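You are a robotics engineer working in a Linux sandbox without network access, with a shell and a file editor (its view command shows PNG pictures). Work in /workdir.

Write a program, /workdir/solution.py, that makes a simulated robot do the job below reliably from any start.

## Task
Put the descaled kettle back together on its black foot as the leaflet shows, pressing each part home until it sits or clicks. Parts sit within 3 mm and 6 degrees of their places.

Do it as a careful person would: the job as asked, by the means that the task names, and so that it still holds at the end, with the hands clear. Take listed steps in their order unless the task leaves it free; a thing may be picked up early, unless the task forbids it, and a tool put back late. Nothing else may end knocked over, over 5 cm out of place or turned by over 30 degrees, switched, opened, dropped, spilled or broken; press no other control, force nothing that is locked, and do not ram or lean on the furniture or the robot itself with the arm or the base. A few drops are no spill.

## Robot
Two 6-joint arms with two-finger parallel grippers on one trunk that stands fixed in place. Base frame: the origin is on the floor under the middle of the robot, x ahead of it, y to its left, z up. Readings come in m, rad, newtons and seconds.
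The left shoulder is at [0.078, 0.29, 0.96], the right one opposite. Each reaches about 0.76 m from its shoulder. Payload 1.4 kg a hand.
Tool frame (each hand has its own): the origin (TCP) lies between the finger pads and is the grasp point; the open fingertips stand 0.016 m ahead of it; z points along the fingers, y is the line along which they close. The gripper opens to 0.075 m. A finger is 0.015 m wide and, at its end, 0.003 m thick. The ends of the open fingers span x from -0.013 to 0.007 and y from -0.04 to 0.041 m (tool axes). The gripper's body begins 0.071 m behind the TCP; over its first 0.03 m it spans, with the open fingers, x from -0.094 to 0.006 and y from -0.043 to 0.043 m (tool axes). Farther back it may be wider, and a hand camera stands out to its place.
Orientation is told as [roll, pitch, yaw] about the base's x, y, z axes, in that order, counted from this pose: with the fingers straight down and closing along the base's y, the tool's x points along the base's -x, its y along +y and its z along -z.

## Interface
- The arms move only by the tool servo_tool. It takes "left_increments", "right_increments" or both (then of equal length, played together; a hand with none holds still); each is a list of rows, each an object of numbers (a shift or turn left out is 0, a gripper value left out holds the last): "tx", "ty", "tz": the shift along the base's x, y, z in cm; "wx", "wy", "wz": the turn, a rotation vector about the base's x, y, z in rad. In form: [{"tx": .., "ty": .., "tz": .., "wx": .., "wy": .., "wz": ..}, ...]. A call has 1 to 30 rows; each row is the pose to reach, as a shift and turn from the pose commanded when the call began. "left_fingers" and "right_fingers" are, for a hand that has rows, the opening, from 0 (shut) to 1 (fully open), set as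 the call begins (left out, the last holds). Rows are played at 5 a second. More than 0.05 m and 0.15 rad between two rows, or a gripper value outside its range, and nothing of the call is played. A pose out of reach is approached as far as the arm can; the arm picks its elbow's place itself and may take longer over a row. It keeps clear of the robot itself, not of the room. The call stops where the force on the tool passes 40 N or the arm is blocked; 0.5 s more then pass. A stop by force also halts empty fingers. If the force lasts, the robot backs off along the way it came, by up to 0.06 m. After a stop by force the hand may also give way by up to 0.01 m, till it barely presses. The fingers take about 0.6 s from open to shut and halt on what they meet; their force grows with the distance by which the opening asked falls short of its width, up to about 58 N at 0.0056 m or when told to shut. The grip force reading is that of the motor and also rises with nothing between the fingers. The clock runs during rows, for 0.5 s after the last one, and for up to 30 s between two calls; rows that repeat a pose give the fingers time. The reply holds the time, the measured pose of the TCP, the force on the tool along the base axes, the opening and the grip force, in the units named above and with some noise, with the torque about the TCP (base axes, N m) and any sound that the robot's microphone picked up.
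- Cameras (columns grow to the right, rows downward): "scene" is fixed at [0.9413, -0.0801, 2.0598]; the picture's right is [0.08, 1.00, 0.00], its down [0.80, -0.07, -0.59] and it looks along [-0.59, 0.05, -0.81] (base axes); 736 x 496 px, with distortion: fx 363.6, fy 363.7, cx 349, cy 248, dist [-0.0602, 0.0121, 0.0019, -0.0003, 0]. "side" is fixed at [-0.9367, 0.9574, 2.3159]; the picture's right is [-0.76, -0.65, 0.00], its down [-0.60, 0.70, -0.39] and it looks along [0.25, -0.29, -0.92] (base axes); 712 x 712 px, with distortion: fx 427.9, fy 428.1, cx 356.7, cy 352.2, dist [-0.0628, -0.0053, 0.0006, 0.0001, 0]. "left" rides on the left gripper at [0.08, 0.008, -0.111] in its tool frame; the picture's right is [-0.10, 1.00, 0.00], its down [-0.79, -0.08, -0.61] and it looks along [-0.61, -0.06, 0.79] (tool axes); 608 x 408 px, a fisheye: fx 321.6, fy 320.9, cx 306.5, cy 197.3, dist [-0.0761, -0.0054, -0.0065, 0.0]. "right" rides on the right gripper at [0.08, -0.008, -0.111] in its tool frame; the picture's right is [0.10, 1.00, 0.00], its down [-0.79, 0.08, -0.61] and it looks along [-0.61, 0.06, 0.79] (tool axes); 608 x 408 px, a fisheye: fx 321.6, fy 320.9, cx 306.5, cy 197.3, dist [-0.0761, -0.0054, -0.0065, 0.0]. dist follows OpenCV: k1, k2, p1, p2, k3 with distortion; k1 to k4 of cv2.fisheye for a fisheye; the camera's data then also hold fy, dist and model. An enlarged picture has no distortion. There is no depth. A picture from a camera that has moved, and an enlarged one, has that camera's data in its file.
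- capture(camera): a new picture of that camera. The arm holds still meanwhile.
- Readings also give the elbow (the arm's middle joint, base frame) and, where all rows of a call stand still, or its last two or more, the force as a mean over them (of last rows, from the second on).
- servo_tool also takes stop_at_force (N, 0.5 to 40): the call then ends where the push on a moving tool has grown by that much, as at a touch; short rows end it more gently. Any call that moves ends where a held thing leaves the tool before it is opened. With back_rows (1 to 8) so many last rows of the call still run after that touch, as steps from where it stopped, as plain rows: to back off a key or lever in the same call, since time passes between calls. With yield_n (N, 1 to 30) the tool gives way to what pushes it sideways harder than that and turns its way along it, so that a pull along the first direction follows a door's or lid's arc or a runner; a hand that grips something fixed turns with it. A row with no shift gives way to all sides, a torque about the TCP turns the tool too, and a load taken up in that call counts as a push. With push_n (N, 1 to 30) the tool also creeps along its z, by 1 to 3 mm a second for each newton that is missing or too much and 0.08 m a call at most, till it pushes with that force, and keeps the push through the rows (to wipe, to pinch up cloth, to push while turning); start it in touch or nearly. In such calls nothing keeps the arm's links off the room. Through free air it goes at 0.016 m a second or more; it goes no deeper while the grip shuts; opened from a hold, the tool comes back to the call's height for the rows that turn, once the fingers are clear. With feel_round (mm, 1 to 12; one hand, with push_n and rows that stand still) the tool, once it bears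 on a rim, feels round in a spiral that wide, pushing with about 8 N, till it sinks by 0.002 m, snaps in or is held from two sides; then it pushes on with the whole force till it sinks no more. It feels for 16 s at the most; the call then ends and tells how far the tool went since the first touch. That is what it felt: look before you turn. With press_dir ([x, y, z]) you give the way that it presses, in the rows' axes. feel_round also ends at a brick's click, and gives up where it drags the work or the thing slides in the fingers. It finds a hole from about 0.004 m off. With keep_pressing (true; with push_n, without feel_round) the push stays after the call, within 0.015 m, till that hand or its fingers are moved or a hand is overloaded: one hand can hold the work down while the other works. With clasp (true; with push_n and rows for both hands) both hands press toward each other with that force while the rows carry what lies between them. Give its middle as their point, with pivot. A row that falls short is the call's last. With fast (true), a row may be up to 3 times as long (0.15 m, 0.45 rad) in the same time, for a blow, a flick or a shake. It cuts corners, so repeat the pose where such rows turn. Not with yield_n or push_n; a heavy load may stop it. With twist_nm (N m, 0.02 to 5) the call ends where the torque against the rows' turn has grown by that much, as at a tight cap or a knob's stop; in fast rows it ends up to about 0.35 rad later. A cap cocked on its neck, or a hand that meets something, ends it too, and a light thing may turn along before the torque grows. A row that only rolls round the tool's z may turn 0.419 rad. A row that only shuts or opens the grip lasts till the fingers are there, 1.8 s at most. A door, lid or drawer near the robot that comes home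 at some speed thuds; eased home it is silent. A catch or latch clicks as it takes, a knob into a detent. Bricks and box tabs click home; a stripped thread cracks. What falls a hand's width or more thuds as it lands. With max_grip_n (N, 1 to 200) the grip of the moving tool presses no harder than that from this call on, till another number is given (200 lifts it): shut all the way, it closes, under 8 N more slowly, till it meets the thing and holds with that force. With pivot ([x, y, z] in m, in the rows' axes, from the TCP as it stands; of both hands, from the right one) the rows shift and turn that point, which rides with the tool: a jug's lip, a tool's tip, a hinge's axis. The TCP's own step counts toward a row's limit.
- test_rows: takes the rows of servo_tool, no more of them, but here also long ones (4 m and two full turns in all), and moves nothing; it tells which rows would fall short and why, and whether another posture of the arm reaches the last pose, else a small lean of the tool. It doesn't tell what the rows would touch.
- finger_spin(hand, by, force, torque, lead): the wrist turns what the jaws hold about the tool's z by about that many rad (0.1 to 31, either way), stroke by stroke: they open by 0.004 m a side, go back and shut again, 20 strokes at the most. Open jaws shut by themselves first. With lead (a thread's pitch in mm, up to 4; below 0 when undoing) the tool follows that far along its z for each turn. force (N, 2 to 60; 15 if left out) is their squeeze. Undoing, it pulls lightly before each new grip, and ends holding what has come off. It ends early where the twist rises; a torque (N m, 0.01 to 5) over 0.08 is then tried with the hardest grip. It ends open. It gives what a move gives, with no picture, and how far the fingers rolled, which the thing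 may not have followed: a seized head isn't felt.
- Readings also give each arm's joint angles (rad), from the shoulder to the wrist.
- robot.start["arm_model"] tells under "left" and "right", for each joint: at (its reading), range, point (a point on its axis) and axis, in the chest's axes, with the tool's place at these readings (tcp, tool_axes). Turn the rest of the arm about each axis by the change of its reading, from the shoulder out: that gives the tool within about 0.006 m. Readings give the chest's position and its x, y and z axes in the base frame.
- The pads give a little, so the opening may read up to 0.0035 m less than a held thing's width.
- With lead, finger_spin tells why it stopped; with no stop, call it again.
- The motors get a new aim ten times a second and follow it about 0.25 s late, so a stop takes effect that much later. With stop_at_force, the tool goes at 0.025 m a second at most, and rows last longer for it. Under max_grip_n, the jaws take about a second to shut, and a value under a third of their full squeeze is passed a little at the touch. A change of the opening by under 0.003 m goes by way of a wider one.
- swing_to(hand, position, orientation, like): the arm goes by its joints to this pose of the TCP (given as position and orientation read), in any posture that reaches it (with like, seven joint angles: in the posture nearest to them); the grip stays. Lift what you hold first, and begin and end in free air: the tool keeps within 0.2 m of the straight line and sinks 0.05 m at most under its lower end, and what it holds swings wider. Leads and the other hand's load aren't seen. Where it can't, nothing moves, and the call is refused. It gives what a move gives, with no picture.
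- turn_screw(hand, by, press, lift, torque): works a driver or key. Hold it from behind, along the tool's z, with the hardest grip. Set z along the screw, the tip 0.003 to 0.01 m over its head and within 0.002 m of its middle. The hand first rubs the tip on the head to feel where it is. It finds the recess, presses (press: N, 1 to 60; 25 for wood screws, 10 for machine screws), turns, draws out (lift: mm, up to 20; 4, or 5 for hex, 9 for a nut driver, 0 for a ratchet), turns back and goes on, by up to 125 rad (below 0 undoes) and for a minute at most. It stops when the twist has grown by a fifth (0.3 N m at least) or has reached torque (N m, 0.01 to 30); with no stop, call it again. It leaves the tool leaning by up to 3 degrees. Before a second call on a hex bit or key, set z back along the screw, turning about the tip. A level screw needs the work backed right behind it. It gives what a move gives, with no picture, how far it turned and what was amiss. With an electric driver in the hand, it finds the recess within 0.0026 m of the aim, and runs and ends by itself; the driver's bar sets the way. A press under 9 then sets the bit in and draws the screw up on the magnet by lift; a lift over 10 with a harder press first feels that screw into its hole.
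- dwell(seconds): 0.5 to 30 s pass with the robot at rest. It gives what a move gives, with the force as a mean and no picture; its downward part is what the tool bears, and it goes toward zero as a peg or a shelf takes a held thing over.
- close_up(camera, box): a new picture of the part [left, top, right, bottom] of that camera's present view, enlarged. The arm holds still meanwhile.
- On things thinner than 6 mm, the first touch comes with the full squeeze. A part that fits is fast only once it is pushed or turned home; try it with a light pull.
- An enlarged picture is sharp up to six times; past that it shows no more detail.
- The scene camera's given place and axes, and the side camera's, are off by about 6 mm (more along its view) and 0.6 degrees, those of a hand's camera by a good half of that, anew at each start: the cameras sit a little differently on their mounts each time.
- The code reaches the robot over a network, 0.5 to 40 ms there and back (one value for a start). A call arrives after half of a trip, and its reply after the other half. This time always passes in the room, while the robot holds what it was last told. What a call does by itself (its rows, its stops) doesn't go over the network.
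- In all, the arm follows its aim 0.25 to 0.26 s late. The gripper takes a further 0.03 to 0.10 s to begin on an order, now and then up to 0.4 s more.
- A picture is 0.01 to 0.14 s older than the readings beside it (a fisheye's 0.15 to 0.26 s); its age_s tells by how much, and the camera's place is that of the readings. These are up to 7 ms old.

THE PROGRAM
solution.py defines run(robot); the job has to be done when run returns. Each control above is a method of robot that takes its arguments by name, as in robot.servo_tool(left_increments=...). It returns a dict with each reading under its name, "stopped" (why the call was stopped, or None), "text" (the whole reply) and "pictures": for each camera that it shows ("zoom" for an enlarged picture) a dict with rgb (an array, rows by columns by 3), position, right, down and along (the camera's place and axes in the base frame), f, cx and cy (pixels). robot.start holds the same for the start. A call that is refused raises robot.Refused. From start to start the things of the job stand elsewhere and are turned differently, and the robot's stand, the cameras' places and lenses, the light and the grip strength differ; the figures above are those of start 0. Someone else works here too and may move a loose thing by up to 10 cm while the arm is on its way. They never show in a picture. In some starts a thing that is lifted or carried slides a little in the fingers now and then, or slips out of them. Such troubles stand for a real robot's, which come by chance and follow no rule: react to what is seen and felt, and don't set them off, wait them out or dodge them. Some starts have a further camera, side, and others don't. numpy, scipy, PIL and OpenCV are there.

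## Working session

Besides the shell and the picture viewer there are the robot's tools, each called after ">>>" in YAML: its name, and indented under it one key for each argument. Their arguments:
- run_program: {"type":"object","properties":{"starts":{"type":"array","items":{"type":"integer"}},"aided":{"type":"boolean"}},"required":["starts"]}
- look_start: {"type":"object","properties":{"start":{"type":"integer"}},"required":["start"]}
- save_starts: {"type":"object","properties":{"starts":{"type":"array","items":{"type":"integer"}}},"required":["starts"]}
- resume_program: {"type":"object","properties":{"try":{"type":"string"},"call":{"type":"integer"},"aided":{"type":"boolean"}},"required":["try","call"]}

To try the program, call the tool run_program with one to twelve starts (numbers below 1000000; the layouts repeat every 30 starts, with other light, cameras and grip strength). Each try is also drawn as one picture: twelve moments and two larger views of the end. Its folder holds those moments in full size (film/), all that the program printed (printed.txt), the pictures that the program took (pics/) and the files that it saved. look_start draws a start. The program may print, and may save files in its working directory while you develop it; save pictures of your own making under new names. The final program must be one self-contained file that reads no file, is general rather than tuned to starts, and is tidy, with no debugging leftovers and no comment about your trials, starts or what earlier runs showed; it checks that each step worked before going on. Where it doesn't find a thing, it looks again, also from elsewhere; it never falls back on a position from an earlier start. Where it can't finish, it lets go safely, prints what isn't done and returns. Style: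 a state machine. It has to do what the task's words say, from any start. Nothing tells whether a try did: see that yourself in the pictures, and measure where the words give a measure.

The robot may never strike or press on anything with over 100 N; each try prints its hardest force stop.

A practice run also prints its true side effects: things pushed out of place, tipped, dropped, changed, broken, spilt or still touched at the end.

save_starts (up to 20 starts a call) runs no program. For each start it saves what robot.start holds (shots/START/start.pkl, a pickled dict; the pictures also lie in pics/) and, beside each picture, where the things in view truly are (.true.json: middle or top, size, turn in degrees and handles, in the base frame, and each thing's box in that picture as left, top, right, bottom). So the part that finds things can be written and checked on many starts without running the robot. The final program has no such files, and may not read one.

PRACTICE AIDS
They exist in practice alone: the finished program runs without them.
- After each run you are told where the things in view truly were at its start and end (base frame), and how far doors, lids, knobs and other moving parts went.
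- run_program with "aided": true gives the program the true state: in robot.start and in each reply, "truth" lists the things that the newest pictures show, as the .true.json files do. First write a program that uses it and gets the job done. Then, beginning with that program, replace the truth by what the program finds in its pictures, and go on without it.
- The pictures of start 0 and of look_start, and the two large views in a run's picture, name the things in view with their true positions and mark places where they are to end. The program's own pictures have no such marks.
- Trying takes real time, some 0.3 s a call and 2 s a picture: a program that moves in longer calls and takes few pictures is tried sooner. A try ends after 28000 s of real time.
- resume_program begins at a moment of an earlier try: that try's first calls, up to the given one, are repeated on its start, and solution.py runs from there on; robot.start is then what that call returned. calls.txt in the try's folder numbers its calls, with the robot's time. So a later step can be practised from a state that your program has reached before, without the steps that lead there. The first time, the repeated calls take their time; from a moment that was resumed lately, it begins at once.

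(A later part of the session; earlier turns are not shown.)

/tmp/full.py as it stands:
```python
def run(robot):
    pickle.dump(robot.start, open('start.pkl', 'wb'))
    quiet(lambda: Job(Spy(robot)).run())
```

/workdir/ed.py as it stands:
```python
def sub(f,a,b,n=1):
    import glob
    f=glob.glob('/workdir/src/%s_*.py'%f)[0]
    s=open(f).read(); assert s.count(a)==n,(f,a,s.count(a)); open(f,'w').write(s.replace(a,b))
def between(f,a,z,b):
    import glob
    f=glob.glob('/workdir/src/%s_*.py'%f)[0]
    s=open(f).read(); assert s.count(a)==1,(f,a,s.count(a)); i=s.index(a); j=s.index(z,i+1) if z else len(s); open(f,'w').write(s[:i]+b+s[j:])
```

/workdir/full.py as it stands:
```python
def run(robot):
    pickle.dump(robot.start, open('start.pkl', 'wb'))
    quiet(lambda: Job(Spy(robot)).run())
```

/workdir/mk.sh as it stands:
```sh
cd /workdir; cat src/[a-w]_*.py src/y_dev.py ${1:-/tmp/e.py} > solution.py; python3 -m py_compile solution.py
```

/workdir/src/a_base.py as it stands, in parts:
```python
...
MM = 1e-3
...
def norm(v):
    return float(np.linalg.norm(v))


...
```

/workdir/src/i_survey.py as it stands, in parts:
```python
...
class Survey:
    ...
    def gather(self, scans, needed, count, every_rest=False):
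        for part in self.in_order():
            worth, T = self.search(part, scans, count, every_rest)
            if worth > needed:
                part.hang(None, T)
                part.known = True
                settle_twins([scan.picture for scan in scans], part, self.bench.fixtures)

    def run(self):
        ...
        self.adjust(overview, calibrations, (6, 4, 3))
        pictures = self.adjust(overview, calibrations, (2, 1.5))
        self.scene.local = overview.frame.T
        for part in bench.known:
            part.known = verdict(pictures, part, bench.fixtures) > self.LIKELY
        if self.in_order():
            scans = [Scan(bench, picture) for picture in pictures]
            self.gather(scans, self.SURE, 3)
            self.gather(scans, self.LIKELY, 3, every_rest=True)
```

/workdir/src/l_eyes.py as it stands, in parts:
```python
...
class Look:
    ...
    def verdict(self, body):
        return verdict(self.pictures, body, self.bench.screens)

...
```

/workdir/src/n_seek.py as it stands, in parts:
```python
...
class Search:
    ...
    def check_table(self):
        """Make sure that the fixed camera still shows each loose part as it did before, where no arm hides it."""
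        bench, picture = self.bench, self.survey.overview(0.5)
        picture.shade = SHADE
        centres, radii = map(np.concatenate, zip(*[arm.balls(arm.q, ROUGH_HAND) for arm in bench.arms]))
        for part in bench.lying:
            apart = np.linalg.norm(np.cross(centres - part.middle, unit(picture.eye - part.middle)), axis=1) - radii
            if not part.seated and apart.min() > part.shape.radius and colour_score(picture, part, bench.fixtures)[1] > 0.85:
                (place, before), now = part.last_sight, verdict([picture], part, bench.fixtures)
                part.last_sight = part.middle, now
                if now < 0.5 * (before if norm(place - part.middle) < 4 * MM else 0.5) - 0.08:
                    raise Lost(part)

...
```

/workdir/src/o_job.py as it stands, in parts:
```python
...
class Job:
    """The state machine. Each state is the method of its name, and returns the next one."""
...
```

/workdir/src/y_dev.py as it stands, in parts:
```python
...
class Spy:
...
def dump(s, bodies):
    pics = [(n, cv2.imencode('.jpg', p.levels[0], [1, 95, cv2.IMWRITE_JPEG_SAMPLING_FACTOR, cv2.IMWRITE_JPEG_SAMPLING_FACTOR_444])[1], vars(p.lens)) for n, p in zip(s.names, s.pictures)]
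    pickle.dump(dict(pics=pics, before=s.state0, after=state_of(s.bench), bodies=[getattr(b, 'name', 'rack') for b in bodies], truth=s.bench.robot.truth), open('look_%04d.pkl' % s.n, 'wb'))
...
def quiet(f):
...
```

View /tmp/a.png

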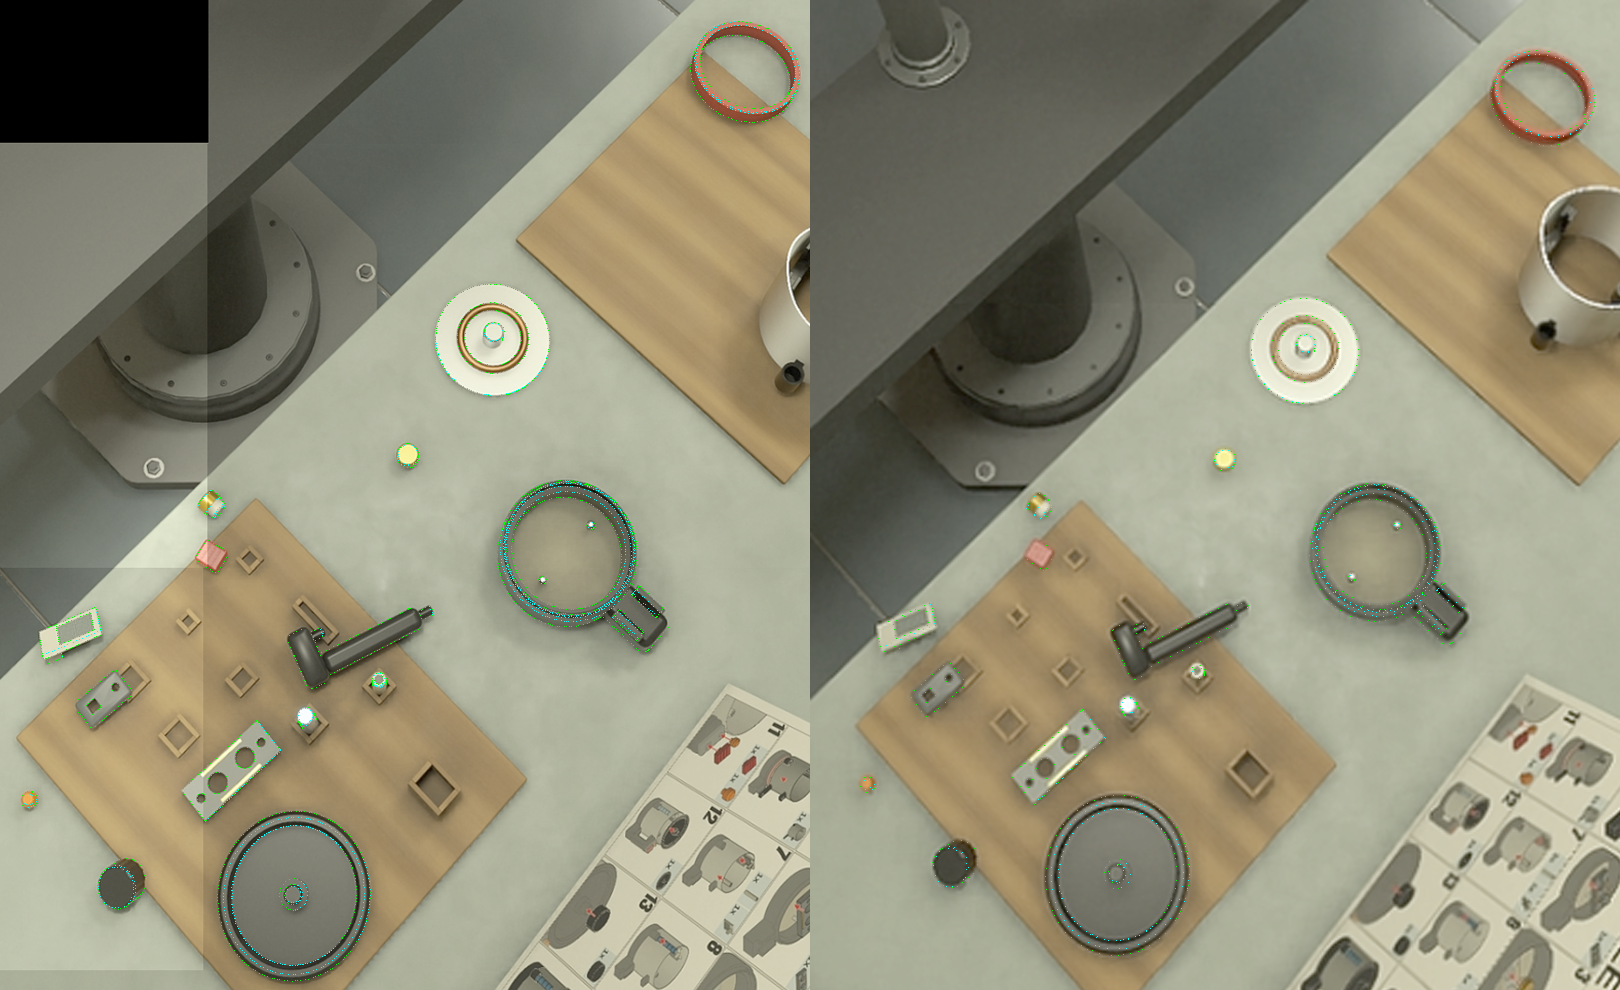

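```bash
cd /workdir && cat > /tmp/e.py <<'E'
from ed import *
sub('n', "(before if norm(place - part.middle) < 4 * MM else 0.5)", "(before if norm(place - part.middle) < 4 * MM else min(before, 0.5))")
sub('i', """            self.gather(scans, self.LIKELY, 3, every_rest=True)
""", """            self.gather(scans, self.LIKELY, 3, every_rest=True)
        for part in bench.known:
            part.last_sight = part.middle, min(verdict([overview], part, bench.fixtures), 0.5)
""")
E
PYTHONPATH=. python3 /tmp/e.py; cat > smoke.py <<'E'
def run(robot):
    pickle.dump(robot.start, open('start.pkl', 'wb')); LIMIT[0] = 290
    quiet(lambda: Job(Spy(robot)).run())
E
sh mk.sh smoke.py; cp -r src bak/src_0225
```

```text
(no output)
```

>>> run_program:
  starts: [6]
  aided: true

```text
start 6: the program ran to its end; ended at 293 s after 135 calls; force stops 0; side effects: none; picture: runs/022_start6/film.png
truly, at the start (base frame, m): kettle foot middle [0.598, -0.028, 0.765], turned 1.0 degrees; control block middle [0.498, -0.343, 0.755], turned 176.0 degrees; heating plate middle [0.402, 0.067, 0.753], turned 12.0 degrees; seal ring middle [0.397, 0.428, 0.755], turned 55.0 degrees; limescale filter middle [0.33, -0.367, 0.748], turned -22.0 degrees; steam pipe middle [0.538, -0.215, 0.783], turned -90.0 degrees; water gauge middle [0.518, -0.275, 0.796], turned -90.0 degrees; thermostat middle [0.422, -0.063, 0.749], turned -145.0 degrees; thermostat middle [0.331, -0.211, 0.749], turned -85.0 degrees; steel jug middle [0.632, 0.277, 0.81], turned 8.0 degrees; kettle handle middle [0.496, -0.194, 0.763], turned -19.0 degrees; switch block middle [0.385, -0.379, 0.758], turned -95.0 degrees; pilot lens middle [0.397, -0.471, 0.749], turned -33.0 degrees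; rocker cap middle [0.364, -0.241, 0.756], turned -166.0 degrees; dished lid middle [0.598, -0.37, 0.763], turned -90.0 degrees; lid knob middle [0.496, -0.459, 0.756], turned -106.0 degrees
truly, at the end (base frame, m): kettle foot middle [0.397, -0.007, 0.765], turned 67.0 degrees; control block middle [0.498, -0.343, 0.755], turned 176.0 degrees; heating plate middle [0.424, 0.221, 0.761], turned 35.0 degrees; seal ring middle [0.397, 0.428, 0.755], turned 55.0 degrees; limescale filter middle [0.33, -0.367, 0.748], turned -22.0 degrees; steam pipe middle [0.538, -0.215, 0.783], turned -90.0 degrees; water gauge middle [0.518, -0.275, 0.796], turned -90.0 degrees; thermostat middle [0.393, -0.152, 0.749], turned 50.0 degrees; thermostat middle [0.331, -0.211, 0.749], turned -85.0 degrees; steel jug middle [0.632, 0.277, 0.81], turned 8.0 degrees; kettle handle middle [0.496, -0.194, 0.763], turned -19.0 degrees; switch block middle [0.385, -0.379, 0.758], turned -95.0 degrees; pilot lens middle [0.397, -0.471, 0.749], turned -33.0 degrees; rocker cap middle [0.364, -0.241, 0.756], turned -166.0 degrees; dished lid middle [0.598, -0.37, 0.763], turned -90.0 degrees; lid knob middle [0.496, -0.459, 0.756], turned -106.0 degrees
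TIME
```

```bash
cd /workdir && cut -c1-200 runs/022_start6/log.txt | tail -42; sh mk.sh full.py
```

```text
   [1] 
  search water gauge 1 0.18 (array([ 0.51, -0.27,  0.75]), array([-0.01,  0.  ,  1.  ])) call 11
  search rocker cap 1 0.22 (array([ 0.35, -0.24,  0.75]), array([ 0.08, -0.05,  1.  ])) call 11
  search first thermostat 1 0.28 (array([ 0.32, -0.21,  0.74]), array([-0.  ,  0.01,  1.  ])) call 11
  search second thermostat 1 0.28 (array([ 0.32, -0.21,  0.74]), array([-0.  ,  0.01,  1.  ])) call 11
  search second thermostat 15 0.22 (array([ 0.32, -0.21,  0.74]), array([-0.01,  0.01,  1.  ])) call 51
== CHOOSE foot  call 51  t 96 cpu 19
  table foot 77/50 bloc 85/50 ther 6/5 ther 56/50 plat 86/50 seal 72/50 jug 68/50 pipe 57/50 filt 76/50 gaug 26/13 hand 59/50 swit 71/50 cap 11/11 lens 95/50 lid 80/50 knob 97/50
first thermostat r0.2[0/7 0/7] pinch [ 0.   0.  15.5] pad [-1.  0.  7.] from [ 0.41 -0.06  0.74] to [ 0.39 -0.15  0.74] rise 22 call 54
  look 58 g0/3 0.72 0.82 0.53 0.36 free d [-0.3 0.4 -0.2] [-0.3 0.2 0.0] slop [0.5 -1.2 -1.5] F 0.7
  look 63 g0/2 0.87 free d [-0.1 -0.2 0.2] [-0.8 -0.5 0.0] slop [0.6 -1.2 -0.5] F 1.8
  grip 17.8 force 31
  look 71 g0/3 0.81 held d [0.1 0.2 -0.3] [-0.2 0.1 -0.0] slop [0.4 -0.9 -0.3] F -2.1
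  look 74 g0/3 0.81 held d [0.1 -0.0 -0.2] [0.0 -0.1 0.0] slop [0.1 -0.2 -0.1] F -0.9
  bear 1: Fz 4.7 short [-1.0 -0.4 0.7]
  look 79 g0/3 0.74 0.70 0.00 0.00 free d [1.0 0.7 -0.2] [-0.5 0.2 0.0] slop [-0.1 1.4 0.5] F -2.6
== CHOOSE foot  call 79  t 163 cpu 28
  table foot 77/77 bloc 84/85 plat 86/86 seal 71/72 jug 67/68 pipe 57/57 filt 77/76 gaug 24/26 swit 73/71 lens 93/95 lid 78/80 knob 97/97
heating plate l0.2[0/7 0/7] pinch [ 0.  0. 18.] pad [-1.  0.  7.] from [0.39 0.07 0.74] to [0.42 0.23 0.75] rise 22 call 82
  look 86 g0/3 0.82 0.63 0.42 free d [-0.3 -0.5 -0.2] [-0.1 -0.2 -0.0] slop [-0.3 1.4 0.3] F 1.4
  look 90 g0/2 0.75 free d [-0.1 -0.1 -0.0] [-0.1 0.1 -0.0] slop [0.1 1.1 0.3] F 1.4
  grip 17.3 force 31
  look 98 g0/3 0.76 held d [0.1 0.1 -0.3] [0.1 -0.0 -0.0] slop [0.1 0.8 0.2] F -3.1
  look 100 g0/3 0.86 held d [-0.0 0.0 0.0] [0.0 -0.0 -0.0] slop [0.1 0.5 0.1] F 0.7
  bear 1: Fz 2.3 short [-1.0 -0.5 1.4]
  look 105 g0/3 0.86 0.04 0.73 free d [0.1 -0.5 0.3] [0.1 -0.3 -0.0] slop [-0.3 0.9 1.0] F -1.4
== CHOOSE foot  call 105  t 209 cpu 30
  table foot 78/77 bloc 84/84 ther 1/6 ther 55/56 jug 67/67 pipe 56/57 filt 77/77 gaug 25/24 hand 58/59 swit 71/73 cap 11/11 lens 95/93 lid 75/78 knob 98/97
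foot r0.7[27/7 27/4] pinch [-13.64 -50.9   31.  ] pad [-1.  0.  9.] from [ 0.57 -0.03  0.74] to [ 0.38 -0.02  0.74] rise 12 call 108
  look 113 g0/3 0.72 0.87 0.57 0.54 free d [0.6 0.1 -0.5] [0.0 -0.1 -0.2] slop [-0.5 1.5 -0.6] F 1.3
  look 117 g0/2 0.67 free d [-0.4 -0.1 0.0] [0.1 0.1 0.0] slop [-0.9 1.5 0.1] F 1.2
  grip 9.8 force 31
  look 123 g0/3 0.64 held d [0.4 0.0 -0.4] [-0.6 -0.1 -0.7] slop [-0.6 1.1 0.0] F -4.3
  look 126 g0/3 0.68 held d [0.0 0.0 -0.0] [-0.0 -0.0 -0.0] slop [-0.2 0.4 0.0] F 0.2
  bear 1: Fz 3.4 short [-0.4 -2.4 2.3]
  look 131 g0/3 0.74 0.00 0.39 0.76 free d [0.3 0.1 0.5] [-0.0 -0.2 -0.2] slop [0.3 0.9 1.1] F -1.9
== CHOOSE control block  call 131  t 280 cpu 56
  table bloc 84/84 ther 54/1 ther 56/55 plat 85/86 seal 71/71 jug 68/67 pipe 57/56 filt 76/77 gaug 24/25 hand 58/58 swit 70/71 cap 7/11 lens 95/95 lid 80/75 knob 97/98
control block r3.2[27/7 63/7] pinch [ 0. 12.  4.] pad [-3.5  0.  12. ] from [ 0.49 -0.34  0.76] to [0.35 0.12 0.78] rise 22 call 134
TIME
```

```bash
cd /workdir && sed -i "s/open('start.pkl', 'wb'))$/open('start.pkl', 'wb')); LIMIT[0] = 2100/" full.py && cat full.py && sh mk.sh full.py
```

```text
def run(robot):
    pickle.dump(robot.start, open('start.pkl', 'wb')); LIMIT[0] = 2100
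    quiet(lambda: Job(Spy(robot)).run())
```

>>> run_program:
  starts: [0,1,2,3,4,5,6,7,8,9]
  aided: true

```text
start 0: the program ran to its end; ended at 1225 s after 677 calls; force stops 0; side effects: none; picture: runs/023_start0/film.png
truly, at the start (base frame, m): kettle foot middle [0.555, -0.026, 0.765], turned 176.0 degrees; control block middle [0.483, -0.515, 0.747], turned -151.0 degrees; heating plate middle [0.398, -0.021, 0.753], turned -92.0 degrees; seal ring middle [0.426, 0.431, 0.756], turned -108.0 degrees; limescale filter middle [0.4, -0.543, 0.744], turned 139.0 degrees; steam pipe middle [0.538, -0.215, 0.783], turned -90.0 degrees; water gauge middle [0.518, -0.275, 0.796], turned -90.0 degrees; thermostat middle [0.342, -0.428, 0.749], turned 129.0 degrees; thermostat middle [0.532, -0.415, 0.757], turned 121.0 degrees; steel jug middle [0.467, 0.225, 0.81], turned 32.0 degrees; kettle handle middle [0.357, -0.234, 0.761], turned -138.0 degrees; switch block middle [0.472, -0.249, 0.758], turned -153.0 degrees; pilot lens middle [0.586, -0.173, 0.749], turned 149.0 degrees; rocker cap middle [0.568, -0.458, 0.748], turned -52.0 degrees; dished lid middle [0.613, -0.326, 0.763], turned -177.0 degrees; lid knob middle [0.524, -0.129, 0.75], turned -39.0 degrees
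truly, at the end (base frame, m): kettle foot middle [0.4, 0.004, 0.765], turned 67.0 degrees; control block middle [0.392, -0.015, 0.759], turned -112.0 degrees; heating plate middle [0.393, -0.016, 0.79], turned -97.0 degrees; seal ring middle [0.391, -0.015, 0.789], turned -155.0 degrees; limescale filter middle [0.378, -0.048, 0.864], turned 68.0 degrees; steam pipe middle [0.407, 0.02, 0.856], turned -39.0 degrees; water gauge middle [0.456, -0.042, 0.843], turned -127.0 degrees; steel jug middle [0.411, 0.002, 0.84], turned 68.0 degrees; kettle handle middle [0.424, 0.061, 0.841], turned 68.0 degrees; switch block middle [0.472, -0.249, 0.758], turned -153.0 degrees; pilot lens middle [0.586, -0.173, 0.749], turned 149.0 degrees; rocker cap middle [0.568, -0.458, 0.748], turned -52.0 degrees; dished lid middle [0.588, -0.309, 0.763], turned -177.0 degrees; lid knob middle [0.524, -0.129, 0.75], turned -39.0 degrees; teakettle parts board middle [0.51, 0.282, 0.744], turned -93.0 degrees; teakettle parts board middle [0.513, -0.315, 0.762], turned -90.0 degrees
!! 231 the lid is not where it was thought to be < choose check_table check_table
!! 369 the jug has slid in the fingers < put_in bring _see _check_hold
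!! 677 there is no free way for the right arm < take take reach travel
!! 677 there is no free way for the right arm < recover park travel
!! 677 there is no free way for the right arm < recover park travel
!! 677 there is no free way for the right arm < recover park travel
!! 677 there is no free way for the right arm < recover park travel
!! 677 there is no free way for the right arm < recover park travel
!! 677 there is no free way for the right arm < recover park travel
!! 677 there is no free way for the right arm < recover park travel
!! 677 there is no free way for the right arm < recover park travel
!! 677 there is no free way for the right arm < recover park travel
!! 677 there is no free way for the right arm < recover park travel
!! 677 there is no free way for the right arm < recover park travel
Not done: switch block, rocker cap, pilot lens, lid, knob.

start 1: the program ran to its end; ended at 1154 s after 539 calls; force stops 0; side effects: none; picture: runs/023_start1/film.png
truly, at the start (base frame, m): kettle foot middle [0.625, -0.005, 0.765], turned -14.0 degrees; control block middle [0.432, -0.536, 0.747], turned -137.0 degrees; heating plate middle [0.406, 0.11, 0.758], turned 2.0 degrees; seal ring middle [0.379, 0.323, 0.757], turned -168.0 degrees; limescale filter middle [0.396, -0.252, 0.752], turned 148.0 degrees; steam pipe middle [0.538, -0.215, 0.783], turned -90.0 degrees; water gauge middle [0.518, -0.275, 0.796], turned -90.0 degrees; thermostat middle [0.337, -0.323, 0.749], turned 97.0 degrees; thermostat middle [0.534, -0.127, 0.749], turned 149.0 degrees; steel jug middle [0.583, 0.401, 0.81], turned -5.0 degrees; kettle handle middle [0.623, -0.296, 0.761], turned 112.0 degrees; switch block middle [0.333, -0.424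, 0.75], turned -136.0 degrees; pilot lens middle [0.355, -0.195, 0.757], turned -31.0 degrees; rocker cap middle [0.435, -0.266, 0.756], turned 38.0 degrees; dished lid middle [0.581, -0.427, 0.763], turned 103.0 degrees; lid knob middle [0.386, -0.15, 0.75], turned 86.0 degrees
truly, at the end (base frame, m): kettle foot middle [0.385, 0.002, 0.765], turned 112.0 degrees; heating plate middle [0.394, -0.019, 0.79], turned 165.0 degrees; seal ring middle [0.393, -0.018, 0.789], turned 101.0 degrees; limescale filter middle [0.396, -0.252, 0.752], turned 148.0 degrees; steam pipe middle [0.538, -0.215, 0.783], turned -90.0 degrees; water gauge middle [0.518, -0.275, 0.796], turned -90.0 degrees; steel jug middle [0.413, -0.001, 0.839], turned 67.0 degrees; kettle handle middle [0.623, -0.296, 0.761], turned 112.0 degrees; switch block middle [0.333, -0.424, 0.75], turned -136.0 degrees; pilot lens middle [0.355, -0.195, 0.757], turned -31.0 degrees; rocker cap middle [0.435, -0.266, 0.756], turned 38.0 degrees; dished lid middle [0.581, -0.427, 0.763], turned 103.0 degrees; lid knob middle [0.386, -0.15, 0.75], turned 86.0 degrees
!! 91 the right arm was stopped: stopped in row 19 (right hand): the held thing left the tool; the commanded pose is now the measured one < set_down s
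!! 393 the foot is not where it was thought to be < press run _see see
!! 406 the foot is not where it was thought to be < press run _press _see see
!! 413 the foot is not where it was thought to be < press run _press _see see
!! 426 the foot is not where it was thought to be < press run _press _see see
!! 433 the foot is not where it was thought to be < press run _press _see see
!! 445 the foot is not where it was thought to be < press run _press _see see
!! 452 the foot is not where it was thought to be < press run _press _see see
!! 465 the foot is not where it was thought to be < press run _press _see see
!! 472 the foot is not where it was thought to be < press run _press _see see
!! 485 the foot is not where it was thought to be < press run _press _see see
!! 500 the foot is not where it was thought to be < press run _press _see see
!! 512 the foot is not where it was thought to be < press run _press _see see
!! 525 the foot is not where it was thought to be < press run _press _see see
Not done: jug, steam pipe, limescale filter, water gauge, handle, switch block, rocker cap, pilot lens, lid, knob.

start 2: the program ran to its end; ended at 1393 s after 757 calls; force stops 0; side effects: none; picture: runs/023_start2/film.png
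truly, at the start (base frame, m): kettle foot middle [0.451, 0.025, 0.765], turned -30.0 degrees; control block middle [0.52, -0.451, 0.747], turned 2.0 degrees; heating plate middle [0.295, 0.196, 0.761], turned -110.0 degrees; seal ring middle [0.316, 0.481, 0.754], turned 106.0 degrees; limescale filter middle [0.321, 0.033, 0.744], turned 111.0 degrees; steam pipe middle [0.438, -0.165, 0.783], turned -90.0 degrees; water gauge middle [0.418, -0.225, 0.796], turned -90.0 degrees; thermostat middle [0.464, -0.112, 0.749], turned 165.0 degrees; thermostat middle [0.236, -0.212, 0.749], turned -168.0 degrees; steel jug middle [0.546, 0.414, 0.811], turned -131.0 degrees; kettle handle middle [0.277, -0.065, 0.753], turned 164.0 degrees; switch block middle [0.384, -0.102, 0.75], turned -96.0 degrees; pilot lens middle [0.22, -0.311, 0.749], turned 92.0 degrees; rocker cap middle [0.512, -0.121, 0.748], turned 5.0 degrees; dished lid middle [0.361, -0.411, 0.762], turned -7.0 degrees; lid knob middle [0.57, -0.154, 0.758], turned -111.0 degrees
truly, at the end (base frame, m): kettle foot middle [0.406, 0.014, 0.765], turned 68.0 degrees; control block middle [0.398, -0.006, 0.759], turned 68.0 degrees; heating plate middle [0.399, -0.006, 0.79], turned 133.0 degrees; seal ring middle [0.398, -0.006, 0.789], turned -3.0 degrees; limescale filter middle [0.385, -0.039, 0.864], turned 68.0 degrees; steam pipe middle [0.413, 0.03, 0.856], turned 8.0 degrees; water gauge middle [0.464, -0.032, 0.843], turned -126.0 degrees; steel jug middle [0.417, 0.012, 0.84], turned 68.0 degrees; kettle handle middle [0.43, 0.071, 0.841], turned 68.0 degrees; switch block middle [0.386, 0.337, 0.758], turned -60.0 degrees; pilot lens middle [0.22, -0.311, 0.749], turned 92.0 degrees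; rocker cap middle [0.512, -0.121, 0.748], turned 5.0 degrees; dished lid middle [0.361, -0.411, 0.762], turned -7.0 degrees; lid knob middle [0.57, -0.154, 0.758], turned -111.0 degrees; teakettle parts board middle [0.436, 0.314, 0.744], turned -95.0 degrees; teakettle parts board middle [0.413, -0.265, 0.762], turned -90.0 degrees
!! 160 the first thermostat is not where it was thought to be < take take _see_around
!! 168 the first thermostat is not where it was thought to be < take take _see_around
!! 176 the first thermostat lies otherwise than was thought < take take
!! 190 the first thermostat has slid in the fingers < take take _see_held _check_hold
!! 755 there is no free way for the right arm < take take park travel
!! 757 there is no free way for the right arm < recover park travel
!! 757 there is no free way for the right arm < recover park travel
!! 757 there is no free way for the right arm < recover park travel
!! 757 there is no free way for the right arm < recover park travel
!! 757 there is no free way for the right arm < recover park travel
!! 757 there is no free way for the right arm < recover park travel
!! 757 there is no free way for the right arm < recover park travel
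!! 757 there is no free way for the right arm < recover park travel
!! 757 there is no free way for the right arm < recover park travel
Not done: switch block, rocker cap, pilot lens, lid, knob.

start 3: the program ran to its end; ended at 1332 s after 756 calls; force stops 0; side effects: none; picture: runs/023_start3/film.png
truly, at the start (base frame, m): kettle foot middle [0.487, -0.122, 0.765], turned -30.0 degrees; control block middle [0.364, -0.48, 0.755], turned 176.0 degrees; heating plate middle [0.368, 0.115, 0.761], turned 109.0 degrees; seal ring middle [0.415, 0.376, 0.756], turned 121.0 degrees; limescale filter middle [0.644, -0.081, 0.744], turned -161.0 degrees; steam pipe middle [0.488, -0.265, 0.783], turned -90.0 degrees; water gauge middle [0.468, -0.325, 0.796], turned -90.0 degrees; thermostat middle [0.554, -0.324, 0.757], turned 114.0 degrees; thermostat middle [0.288, -0.422, 0.749], turned -144.0 degrees; steel jug middle [0.628, 0.33, 0.81], turned 27.0 degrees; kettle handle middle [0.313, -0.134, 0.753], turned 91.0 degrees; switch block middle [0.449, 0.002, 0.75], turned 2.0 degrees; pilot lens middle [0.631, -0.268, 0.749], turned 141.0 degrees; rocker cap middle [0.429, -0.506, 0.748], turned -88.0 degrees; dished lid middle [0.568, -0.454, 0.763], turned 95.0 degrees; lid knob middle [0.321, -0.22, 0.755], turned -4.0 degrees
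truly, at the end (base frame, m): kettle foot middle [0.413, -0.002, 0.765], turned 67.0 degrees; control block middle [0.406, -0.022, 0.759], turned -113.0 degrees; heating plate middle [0.405, -0.022, 0.79], turned 120.0 degrees; seal ring middle [0.405, -0.022, 0.789], turned 31.0 degrees; limescale filter middle [0.392, -0.054, 0.864], turned 67.0 degrees; steam pipe middle [0.421, 0.014, 0.856], turned 6.0 degrees; water gauge middle [0.47, -0.048, 0.843], turned -83.0 degrees; thermostat middle [0.418, -0.027, 0.767], turned 168.0 degrees; thermostat middle [0.393, -0.016, 0.767], turned -4.0 degrees; steel jug middle [0.425, -0.004, 0.839], turned 67.0 degrees; kettle handle middle [0.438, 0.055, 0.841], turned 67.0 degrees; switch block middle [0.468, 0.238, 0.758], turned -81.0 degrees; pilot lens middle [0.631, -0.268, 0.749], turned 141.0 degrees; rocker cap middle [0.429, -0.506, 0.748], turned -88.0 degrees; dished lid middle [0.568, -0.454, 0.763], turned 95.0 degrees; lid knob middle [0.321, -0.22, 0.755], turned -4.0 degrees
!! 756 there is no free way for the right arm < press run __enter__ steadied hover reach travel
!! 756 there is no free way for the right arm < recover park travel
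!! 756 there is no free way for the right arm < recover park travel
!! 756 there is no free way for the right arm < recover park travel
!! 756 there is no free way for the right arm < recover park travel
!! 756 there is no free way for the right arm < recover park travel
!! 756 there is no free way for the right arm < recover park travel
!! 756 there is no free way for the right arm < recover park travel
!! 756 there is no free way for the right arm < recover park travel
!! 756 there is no free way for the right arm < recover park travel
!! 756 there is no free way for the right arm < recover park travel
!! 756 there is no free way for the right arm < recover park travel
!! 756 there is no free way for the right arm < recover park travel
!! 756 there is no free way for the right arm < recover park travel
Not done: handle, switch block, rocker cap, pilot lens, lid, knob.

start 4: the program ran to its end; ended at 2042 s after 1179 calls; force stops 0; side effects: jugkettle rocker on the floor; picture: runs/023_start4/film.png
truly, at the start (base frame, m): kettle foot middle [0.489, -0.081, 0.765], turned 91.0 degrees; control block middle [0.301, -0.467, 0.755], turned 58.0 degrees; heating plate middle [0.391, 0.128, 0.761], turned -37.0 degrees; seal ring middle [0.483, 0.34, 0.757], turned 29.0 degrees; limescale filter middle [0.441, -0.459, 0.752], turned -112.0 degrees; steam pipe middle [0.488, -0.265, 0.783], turned -90.0 degrees; water gauge middle [0.468, -0.325, 0.796], turned -90.0 degrees; thermostat middle [0.326, -0.246, 0.757], turned -127.0 degrees; thermostat middle [0.385, -0.463, 0.757], turned -117.0 degrees; steel jug middle [0.58, 0.138, 0.81], turned 70.0 degrees; kettle handle middle [0.454, -0.381, 0.761], turned 107.0 degrees; switch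 block middle [0.552, -0.202, 0.75], turned 75.0 degrees; pilot lens middle [0.443, -0.533, 0.749], turned 105.0 degrees; rocker cap middle [0.622, -0.331, 0.756], turned 93.0 degrees; dished lid middle [0.572, -0.504, 0.763], turned 101.0 degrees; lid knob middle [0.356, -0.002, 0.75], turned 127.0 degrees
truly, at the end (base frame, m): kettle foot middle [0.377, 0.0, 0.765], turned 67.0 degrees; control block middle [0.369, -0.019, 0.759], turned 67.0 degrees; heating plate middle [0.369, -0.019, 0.79], turned -73.0 degrees; seal ring middle [0.369, -0.019, 0.789], turned -34.0 degrees; limescale filter middle [0.355, -0.052, 0.864], turned 67.0 degrees; steam pipe middle [0.384, 0.016, 0.856], turned -53.0 degrees; water gauge middle [0.433, -0.047, 0.843], turned -114.0 degrees; steel jug middle [0.388, -0.002, 0.84], turned 67.0 degrees; kettle handle middle [0.402, 0.057, 0.841], turned 65.0 degrees; switch block middle [0.404, 0.059, 0.902], turned 64.0 degrees; pilot lens middle [0.443, -0.533, 0.749], turned 105.0 degrees; dished lid middle [0.572, -0.504, 0.763], turned 101.0 degrees; lid knob middle [0.315, 0.431, 0.75], turned 176.0 degrees; teakettle parts board middle [0.463, -0.365, 0.762], turned -90.0 degrees
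!! 113 the foot has slid in the fingers < take take _see_held _check_hold
!! 583 the handle has slid in the fingers < put_in bring _see _check_hold
!! 585 the handle is not where it was thought to be < choose
!! 645 the handle has slid in the fingers < put_in put_in _enter _line_up _see _check_hold
!! 651 the handle has slid in the fingers < set_down set_down _see_held _check_hold
!! 654 the handle has slid in the fingers < set_down set_down _see_held _check_hold
!! 871 the rocker cap has slid in the fingers < take take _see_held _check_hold
!! 929 the rocker cap has slid in the fingers < put_in put_in _enter _see _check_hold
!! 1007 the rocker cap does not go in < put_in put_in _enter
!! 1040 the rocker cap has slid in the fingers < put_in put_in _enter _see _check_hold
!! 1054 the rocker cap is not where it was thought to be < press run _see see
!! 1121 the rocker cap is nowhere to be seen < seek run
!! 1179 the rocker cap is nowhere to be seen < seek run
Not done: rocker cap, pilot lens, lid, knob.

start 5: the program ran to its end; ended at 1345 s after 800 calls; force stops 0; side effects: none; picture: runs/023_start5/film.png
truly, at the start (base frame, m): kettle foot middle [0.458, -0.137, 0.765], turned 25.0 degrees; control block middle [0.342, -0.462, 0.752], turned -173.0 degrees; heating plate middle [0.391, 0.087, 0.761], turned -81.0 degrees; seal ring middle [0.411, 0.29, 0.757], turned -142.0 degrees; limescale filter middle [0.611, -0.15, 0.744], turned -68.0 degrees; steam pipe middle [0.538, -0.315, 0.783], turned -90.0 degrees; water gauge middle [0.518, -0.375, 0.796], turned -90.0 degrees; thermostat middle [0.67, -0.295, 0.757], turned -148.0 degrees; thermostat middle [0.368, -0.251, 0.749], turned -46.0 degrees; steel jug middle [0.596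, 0.321, 0.81], turned 76.0 degrees; kettle handle middle [0.583, 0.028, 0.758], turned 27.0 degrees; switch block middle [0.528, -0.259, 0.75], turned -160.0 degrees; rocker cap middle [0.408, -0.412, 0.756], turned 9.0 degrees; dished lid middle [0.609, -0.517, 0.763], turned 104.0 degrees; lid knob middle [0.463, -0.542, 0.758], turned -54.0 degrees; teakettle parts board middle [0.513, -0.415, 0.762], turned -90.0 degrees
truly, at the end (base frame, m): kettle foot middle [0.401, -0.028, 0.765], turned 61.0 degrees; seal ring middle [0.391, -0.047, 0.789], turned 144.0 degrees; limescale filter middle [0.374, -0.078, 0.864], turned 62.0 degrees; steam pipe middle [0.409, -0.013, 0.856], turned -29.0 degrees; water gauge middle [0.453, -0.079, 0.843], turned -104.0 degrees; steel jug middle [0.412, -0.031, 0.84], turned 62.0 degrees; kettle handle middle [0.431, 0.027, 0.841], turned 61.0 degrees; switch block middle [0.528, -0.259, 0.75], turned -160.0 degrees; pilot lens middle [0.68, -0.341, 0.749], turned 146.0 degrees; dished lid middle [0.609, -0.517, 0.763], turned 104.0 degrees; lid knob middle [0.463, -0.542, 0.758], turned -54.0 degrees; teakettle parts board middle [0.519, 0.196, 0.744], turned -91.0 degrees
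!! 191 the second thermostat has slid in the fingers < take take _see_held _check_hold
!! 671 the handle does not go in < put_in put_in _enter
!! 800 there is no free way for the right arm < take take reach travel
!! 800 there is no free way for the right arm < recover park travel
!! 800 there is no free way for the right arm < recover park travel
!! 800 there is no free way for the right arm < recover park travel
!! 800 there is no free way for the right arm < recover park travel
!! 800 there is no free way for the right arm < recover park travel
!! 800 there is no free way for the right arm < recover park travel
!! 800 there is no free way for the right arm < recover park travel
!! 800 there is no free way for the right arm < recover park travel
!! 800 there is no free way for the right arm < recover park travel
!! 800 there is no free way for the right arm < recover park travel
!! 800 there is no free way for the right arm < recover park travel
Not done: switch block, rocker cap, pilot lens, lid, knob.

start 6: the program ran to its end; ended at 1737 s after 952 calls; force stops 0; side effects: none; picture: runs/023_start6/film.png
truly, at the start (base frame, m): kettle foot middle [0.598, -0.028, 0.765], turned 1.0 degrees; control block middle [0.498, -0.343, 0.755], turned 176.0 degrees; heating plate middle [0.402, 0.067, 0.753], turned 12.0 degrees; seal ring middle [0.397, 0.428, 0.755], turned 55.0 degrees; limescale filter middle [0.33, -0.367, 0.748], turned -22.0 degrees; steam pipe middle [0.538, -0.215, 0.783], turned -90.0 degrees; water gauge middle [0.518, -0.275, 0.796], turned -90.0 degrees; thermostat middle [0.422, -0.063, 0.749], turned -145.0 degrees; thermostat middle [0.331, -0.211, 0.749], turned -85.0 degrees; steel jug middle [0.632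, 0.277, 0.81], turned 8.0 degrees; kettle handle middle [0.496, -0.194, 0.763], turned -19.0 degrees; switch block middle [0.385, -0.379, 0.758], turned -95.0 degrees; pilot lens middle [0.397, -0.471, 0.749], turned -33.0 degrees; rocker cap middle [0.364, -0.241, 0.756], turned -166.0 degrees; dished lid middle [0.598, -0.37, 0.763], turned -90.0 degrees; lid knob middle [0.496, -0.459, 0.756], turned -106.0 degrees
truly, at the end (base frame, m): kettle foot middle [0.395, -0.005, 0.765], turned 66.0 degrees; control block middle [0.387, -0.025, 0.759], turned -114.0 degrees; heating plate middle [0.386, -0.024, 0.79], turned -17.0 degrees; seal ring middle [0.386, -0.025, 0.789], turned -3.0 degrees; limescale filter middle [0.372, -0.058, 0.864], turned 66.0 degrees; steam pipe middle [0.402, 0.01, 0.856], turned -24.0 degrees; water gauge middle [0.45, -0.054, 0.843], turned -115.0 degrees; steel jug middle [0.406, -0.008, 0.84], turned 66.0 degrees; kettle handle middle [0.421, 0.051, 0.841], turned 66.0 degrees; switch block middle [0.385, -0.379, 0.758], turned -95.0 degrees; dished lid middle [0.598, -0.37, 0.763], turned -90.0 degrees; lid knob middle [0.496, -0.459, 0.756], turned -107.0 degrees; teakettle parts board middle [0.513, 0.285, 0.744], turned -90.0 degrees; teakettle parts board middle [0.513, -0.315, 0.762], turned -90.0 degrees
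!! 137 the control block lies otherwise than was thought < take take
!! 303 the second thermostat has slid in the fingers < put_in bring _see _check_hold
!! 309 the second thermostat has slid in the fingers < set_down set_down _see_held _check_hold
!! 952 there is no free way for the right arm < take take reach travel
!! 952 there is no free way for the right arm < recover park travel
!! 952 there is no free way for the right arm < recover park travel
!! 952 there is no free way for the right arm < recover park travel
!! 952 there is no free way for the right arm < recover park travel
!! 952 there is no free way for the right arm < recover park travel
!! 952 there is no free way for the right arm < recover park travel
!! 952 there is no free way for the right arm < recover park travel
!! 952 there is no free way for the right arm < recover park travel
!! 952 there is no free way for the right arm < recover park travel
!! 952 there is no free way for the right arm < recover park travel
Not done: switch block, rocker cap, pilot lens, lid, knob.

start 7: the program ran to its end; ended at 2102 s after 1170 calls; force stops 0; side effects: none; picture: runs/023_start7/film.png
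truly, at the start (base frame, m): kettle foot middle [0.55, -0.022, 0.765], turned -8.0 degrees; control block middle [0.422, -0.517, 0.752], turned -76.0 degrees; heating plate middle [0.393, 0.113, 0.76], turned -91.0 degrees; seal ring middle [0.468, 0.245, 0.757], turned 168.0 degrees; limescale filter middle [0.481, -0.183, 0.744], turned 132.0 degrees; steam pipe middle [0.538, -0.265, 0.783], turned -90.0 degrees; water gauge middle [0.518, -0.325, 0.796], turned -90.0 degrees; thermostat middle [0.663, -0.378, 0.757], turned -123.0 degrees; thermostat middle [0.569, -0.299, 0.757], turned 161.0 degrees; steel jug middle [0.687, 0.165, 0.81], turned -28.0 degrees; kettle handle middle [0.546, -0.154, 0.753], turned 98.0 degrees; switch block middle [0.338, -0.404, 0.75], turned -112.0 degrees; pilot lens middle [0.486, -0.308, 0.757], turned 77.0 degrees; rocker cap middle [0.39, -0.439, 0.756], turned 25.0 degrees; dished lid middle [0.614, -0.52, 0.761], turned 167.0 degrees; lid knob middle [0.352, -0.154, 0.75], turned 26.0 degrees
truly, at the end (base frame, m): kettle foot middle [0.397, 0.0, 0.765], turned 67.0 degrees; control block middle [0.388, -0.02, 0.759], turned -114.0 degrees; heating plate middle [0.389, -0.019, 0.79], turned -45.0 degrees; seal ring middle [0.389, -0.019, 0.789], turned 121.0 degrees; limescale filter middle [0.375, -0.052, 0.864], turned 66.0 degrees; steam pipe middle [0.404, 0.015, 0.856], turned -10.0 degrees; water gauge middle [0.453, -0.048, 0.843], turned -129.0 degrees; steel jug middle [0.408, -0.003, 0.84], turned 66.0 degrees; kettle handle middle [0.422, 0.056, 0.841], turned 67.0 degrees; switch block middle [0.423, 0.058, 0.902], turned 68.0 degrees; pilot lens middle [0.418, 0.046, 0.913], turned 155.0 degrees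; rocker cap middle [0.427, 0.066, 0.913], turned 68.0 degrees; dished lid middle [0.389, -0.02, 0.909], turned -129.0 degrees; lid knob middle [0.389, -0.02, 0.921], turned -136.0 degrees; teakettle parts board middle [0.542, 0.239, 0.744], turned -97.0 degrees; teakettle parts board middle [0.513, -0.365, 0.762], turned -90.0 degrees
!! 68 the heating plate has slid in the fingers < set_down set_down _see_held _check_hold
!! 103 the control block lies otherwise than was thought < take take
!! 364 the left arm was stopped: stopped in row 9 (left hand): the held thing left the tool; the commanded pose is now the measured one < set_down set
!! 398 the jug has slid in the fingers < put_in bring _see _check_hold
!! 706 the handle has slid in the fingers < take take _see_held _check_hold
!! 741 the right arm was stopped: stopped in row 10 (right hand): the held thing left the tool; the commanded pose is now the measured one < put_in br
TIME

start 8: the program ran to its end; ended at 1197 s after 656 calls; force stops 0; side effects: none; picture: runs/023_start8/film.png
truly, at the start (base frame, m): kettle foot middle [0.395, -0.128, 0.765], turned 1.0 degrees; control block middle [0.451, -0.64, 0.747], turned -2.0 degrees; heating plate middle [0.386, 0.046, 0.761], turned 156.0 degrees; seal ring middle [0.518, 0.33, 0.756], turned 90.0 degrees; limescale filter middle [0.423, -0.378, 0.752], turned -120.0 degrees; steam pipe middle [0.538, -0.315, 0.783], turned -90.0 degrees; water gauge middle [0.518, -0.375, 0.796], turned -90.0 degrees; thermostat middle [0.579, -0.326, 0.757], turned 72.0 degrees; thermostat middle [0.553, -0.386, 0.757], turned 68.0 degrees; steel jug middle [0.607, 0.119, 0.81], turned 161.0 degrees; kettle handle middle [0.556, -0.241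, 0.753], turned 145.0 degrees; switch block middle [0.369, -0.236, 0.75], turned -173.0 degrees; pilot lens middle [0.521, -0.106, 0.749], turned 18.0 degrees; rocker cap middle [0.378, -0.613, 0.748], turned 127.0 degrees; dished lid middle [0.616, -0.536, 0.763], turned 37.0 degrees; lid knob middle [0.447, -0.23, 0.75], turned 49.0 degrees
truly, at the end (base frame, m): kettle foot middle [0.394, -0.049, 0.765], turned 60.0 degrees; control block middle [0.384, -0.067, 0.759], turned 60.0 degrees; heating plate middle [0.384, -0.068, 0.79], turned 127.0 degrees; seal ring middle [0.383, -0.067, 0.789], turned 29.0 degrees; limescale filter middle [0.366, -0.098, 0.864], turned 60.0 degrees; steam pipe middle [0.403, -0.035, 0.856], turned -103.0 degrees; water gauge middle [0.445, -0.102, 0.843], turned -120.0 degrees; steel jug middle [0.405, -0.053, 0.84], turned 60.0 degrees; kettle handle middle [0.385, 0.153, 0.761], turned -1.0 degrees; switch block middle [0.369, -0.236, 0.75], turned -173.0 degrees; pilot lens middle [0.521, -0.106, 0.749], turned 18.0 degrees; rocker cap middle [0.378, -0.613, 0.748], turned 127.0 degrees; dished lid middle [0.616, -0.536, 0.763], turned 37.0 degrees; lid knob middle [0.447, -0.23, 0.75], turned 49.0 degrees
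!! 407 the steam pipe has slid in the fingers < put_in put_in _enter _see _check_hold
!! 616 the handle has slid in the fingers < put_in bring _see _check_hold
!! 632 there is no free way for the right arm < take take reach travel
!! 634 there is no free way for the right arm < take take reach travel
!! 636 there is no free way for the right arm < take take reach travel
!! 638 there is no free way for the right arm < take take reach travel
!! 640 there is no free way for the right arm < take take reach travel
!! 642 there is no free way for the right arm < take take reach travel
!! 644 there is no free way for the right arm < take take reach travel
!! 646 there is no free way for the right arm < take take reach travel
!! 648 there is no free way for the right arm < take take reach travel
!! 650 there is no free way for the right arm < take take reach travel
!! 652 there is no free way for the right arm < take take reach travel
!! 654 there is no free way for the right arm < take take reach travel
Not done: handle, switch block, rocker cap, pilot lens, lid, knob.

start 9: the program ran to its end; ended at 1149 s after 642 calls; force stops 0; side effects: none; picture: runs/023_start9/film.png
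truly, at the start (base frame, m): kettle foot middle [0.522, -0.033, 0.765], turned -121.0 degrees; control block middle [0.316, -0.444, 0.755], turned -90.0 degrees; heating plate middle [0.364, 0.177, 0.761], turned -175.0 degrees; seal ring middle [0.39, 0.445, 0.755], turned 131.0 degrees; limescale filter middle [0.333, -0.044, 0.744], turned 2.0 degrees; steam pipe middle [0.492, -0.218, 0.783], turned -92.0 degrees; water gauge middle [0.47, -0.277, 0.796], turned -92.0 degrees; thermostat middle [0.359, -0.332, 0.757], turned -61.0 degrees; thermostat middle [0.399, -0.122, 0.749], turned 61.0 degrees; steel jug middle [0.618, 0.366, 0.811], turned -178.0 degrees; kettle handle middle [0.388, 0.022, 0.753], turned -87.0 degrees; switch block middle [0.328, -0.106, 0.75], turned -118.0 degrees; pilot lens middle [0.549, -0.214, 0.757], turned -118.0 degrees; rocker cap middle [0.593, -0.306, 0.756], turned 0.0 degrees; dished lid middle [0.516, -0.477, 0.761], turned 125.0 degrees; lid knob middle [0.623, -0.227, 0.758], turned 53.0 degrees
truly, at the end (base frame, m): kettle foot middle [0.39, 0.006, 0.765], turned 67.0 degrees; control block middle [0.382, -0.013, 0.759], turned -113.0 degrees; heating plate middle [0.381, -0.013, 0.79], turned -46.0 degrees; seal ring middle [0.381, -0.013, 0.789], turned 74.0 degrees; limescale filter middle [0.368, -0.046, 0.864], turned 67.0 degrees; steam pipe middle [0.396, 0.022, 0.856], turned -8.0 degrees; water gauge middle [0.446, -0.041, 0.843], turned -128.0 degrees; steel jug middle [0.401, 0.004, 0.84], turned 67.0 degrees; kettle handle middle [0.413, 0.063, 0.841], turned 67.0 degrees; switch block middle [0.328, -0.106, 0.75], turned -118.0 degrees; rocker cap middle [0.593, -0.306, 0.756], turned 0.0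 degrees; dished lid middle [0.516, -0.477, 0.761], turned 125.0 degrees; lid knob middle [0.623, -0.227, 0.758], turned 53.0 degrees; teakettle parts board middle [0.479, 0.28, 0.744], turned -99.0 degrees; teakettle parts board middle [0.463, -0.317, 0.762], turned -92.0 degrees
!! 199 the second thermostat lies otherwise than was thought < take take
!! 642 there is no free way for the right arm < take take reach travel
!! 642 there is no free way for the right arm < recover park travel
!! 642 there is no free way for the right arm < recover park travel
!! 642 there is no free way for the right arm < recover park travel
!! 642 there is no free way for the right arm < recover park travel
!! 642 there is no free way for the right arm < recover park travel
!! 642 there is no free way for the right arm < recover park travel
!! 642 there is no free way for the right arm < recover park travel
!! 642 there is no free way for the right arm < recover park travel
!! 642 there is no free way for the right arm < recover park travel
!! 642 there is no free way for the right arm < recover park travel
!! 642 there is no free way for the right arm < recover park travel
!! 642 there is no free way for the right arm < recover park travel
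Not done: switch block, rocker cap, pilot lens, lid, knob.
```

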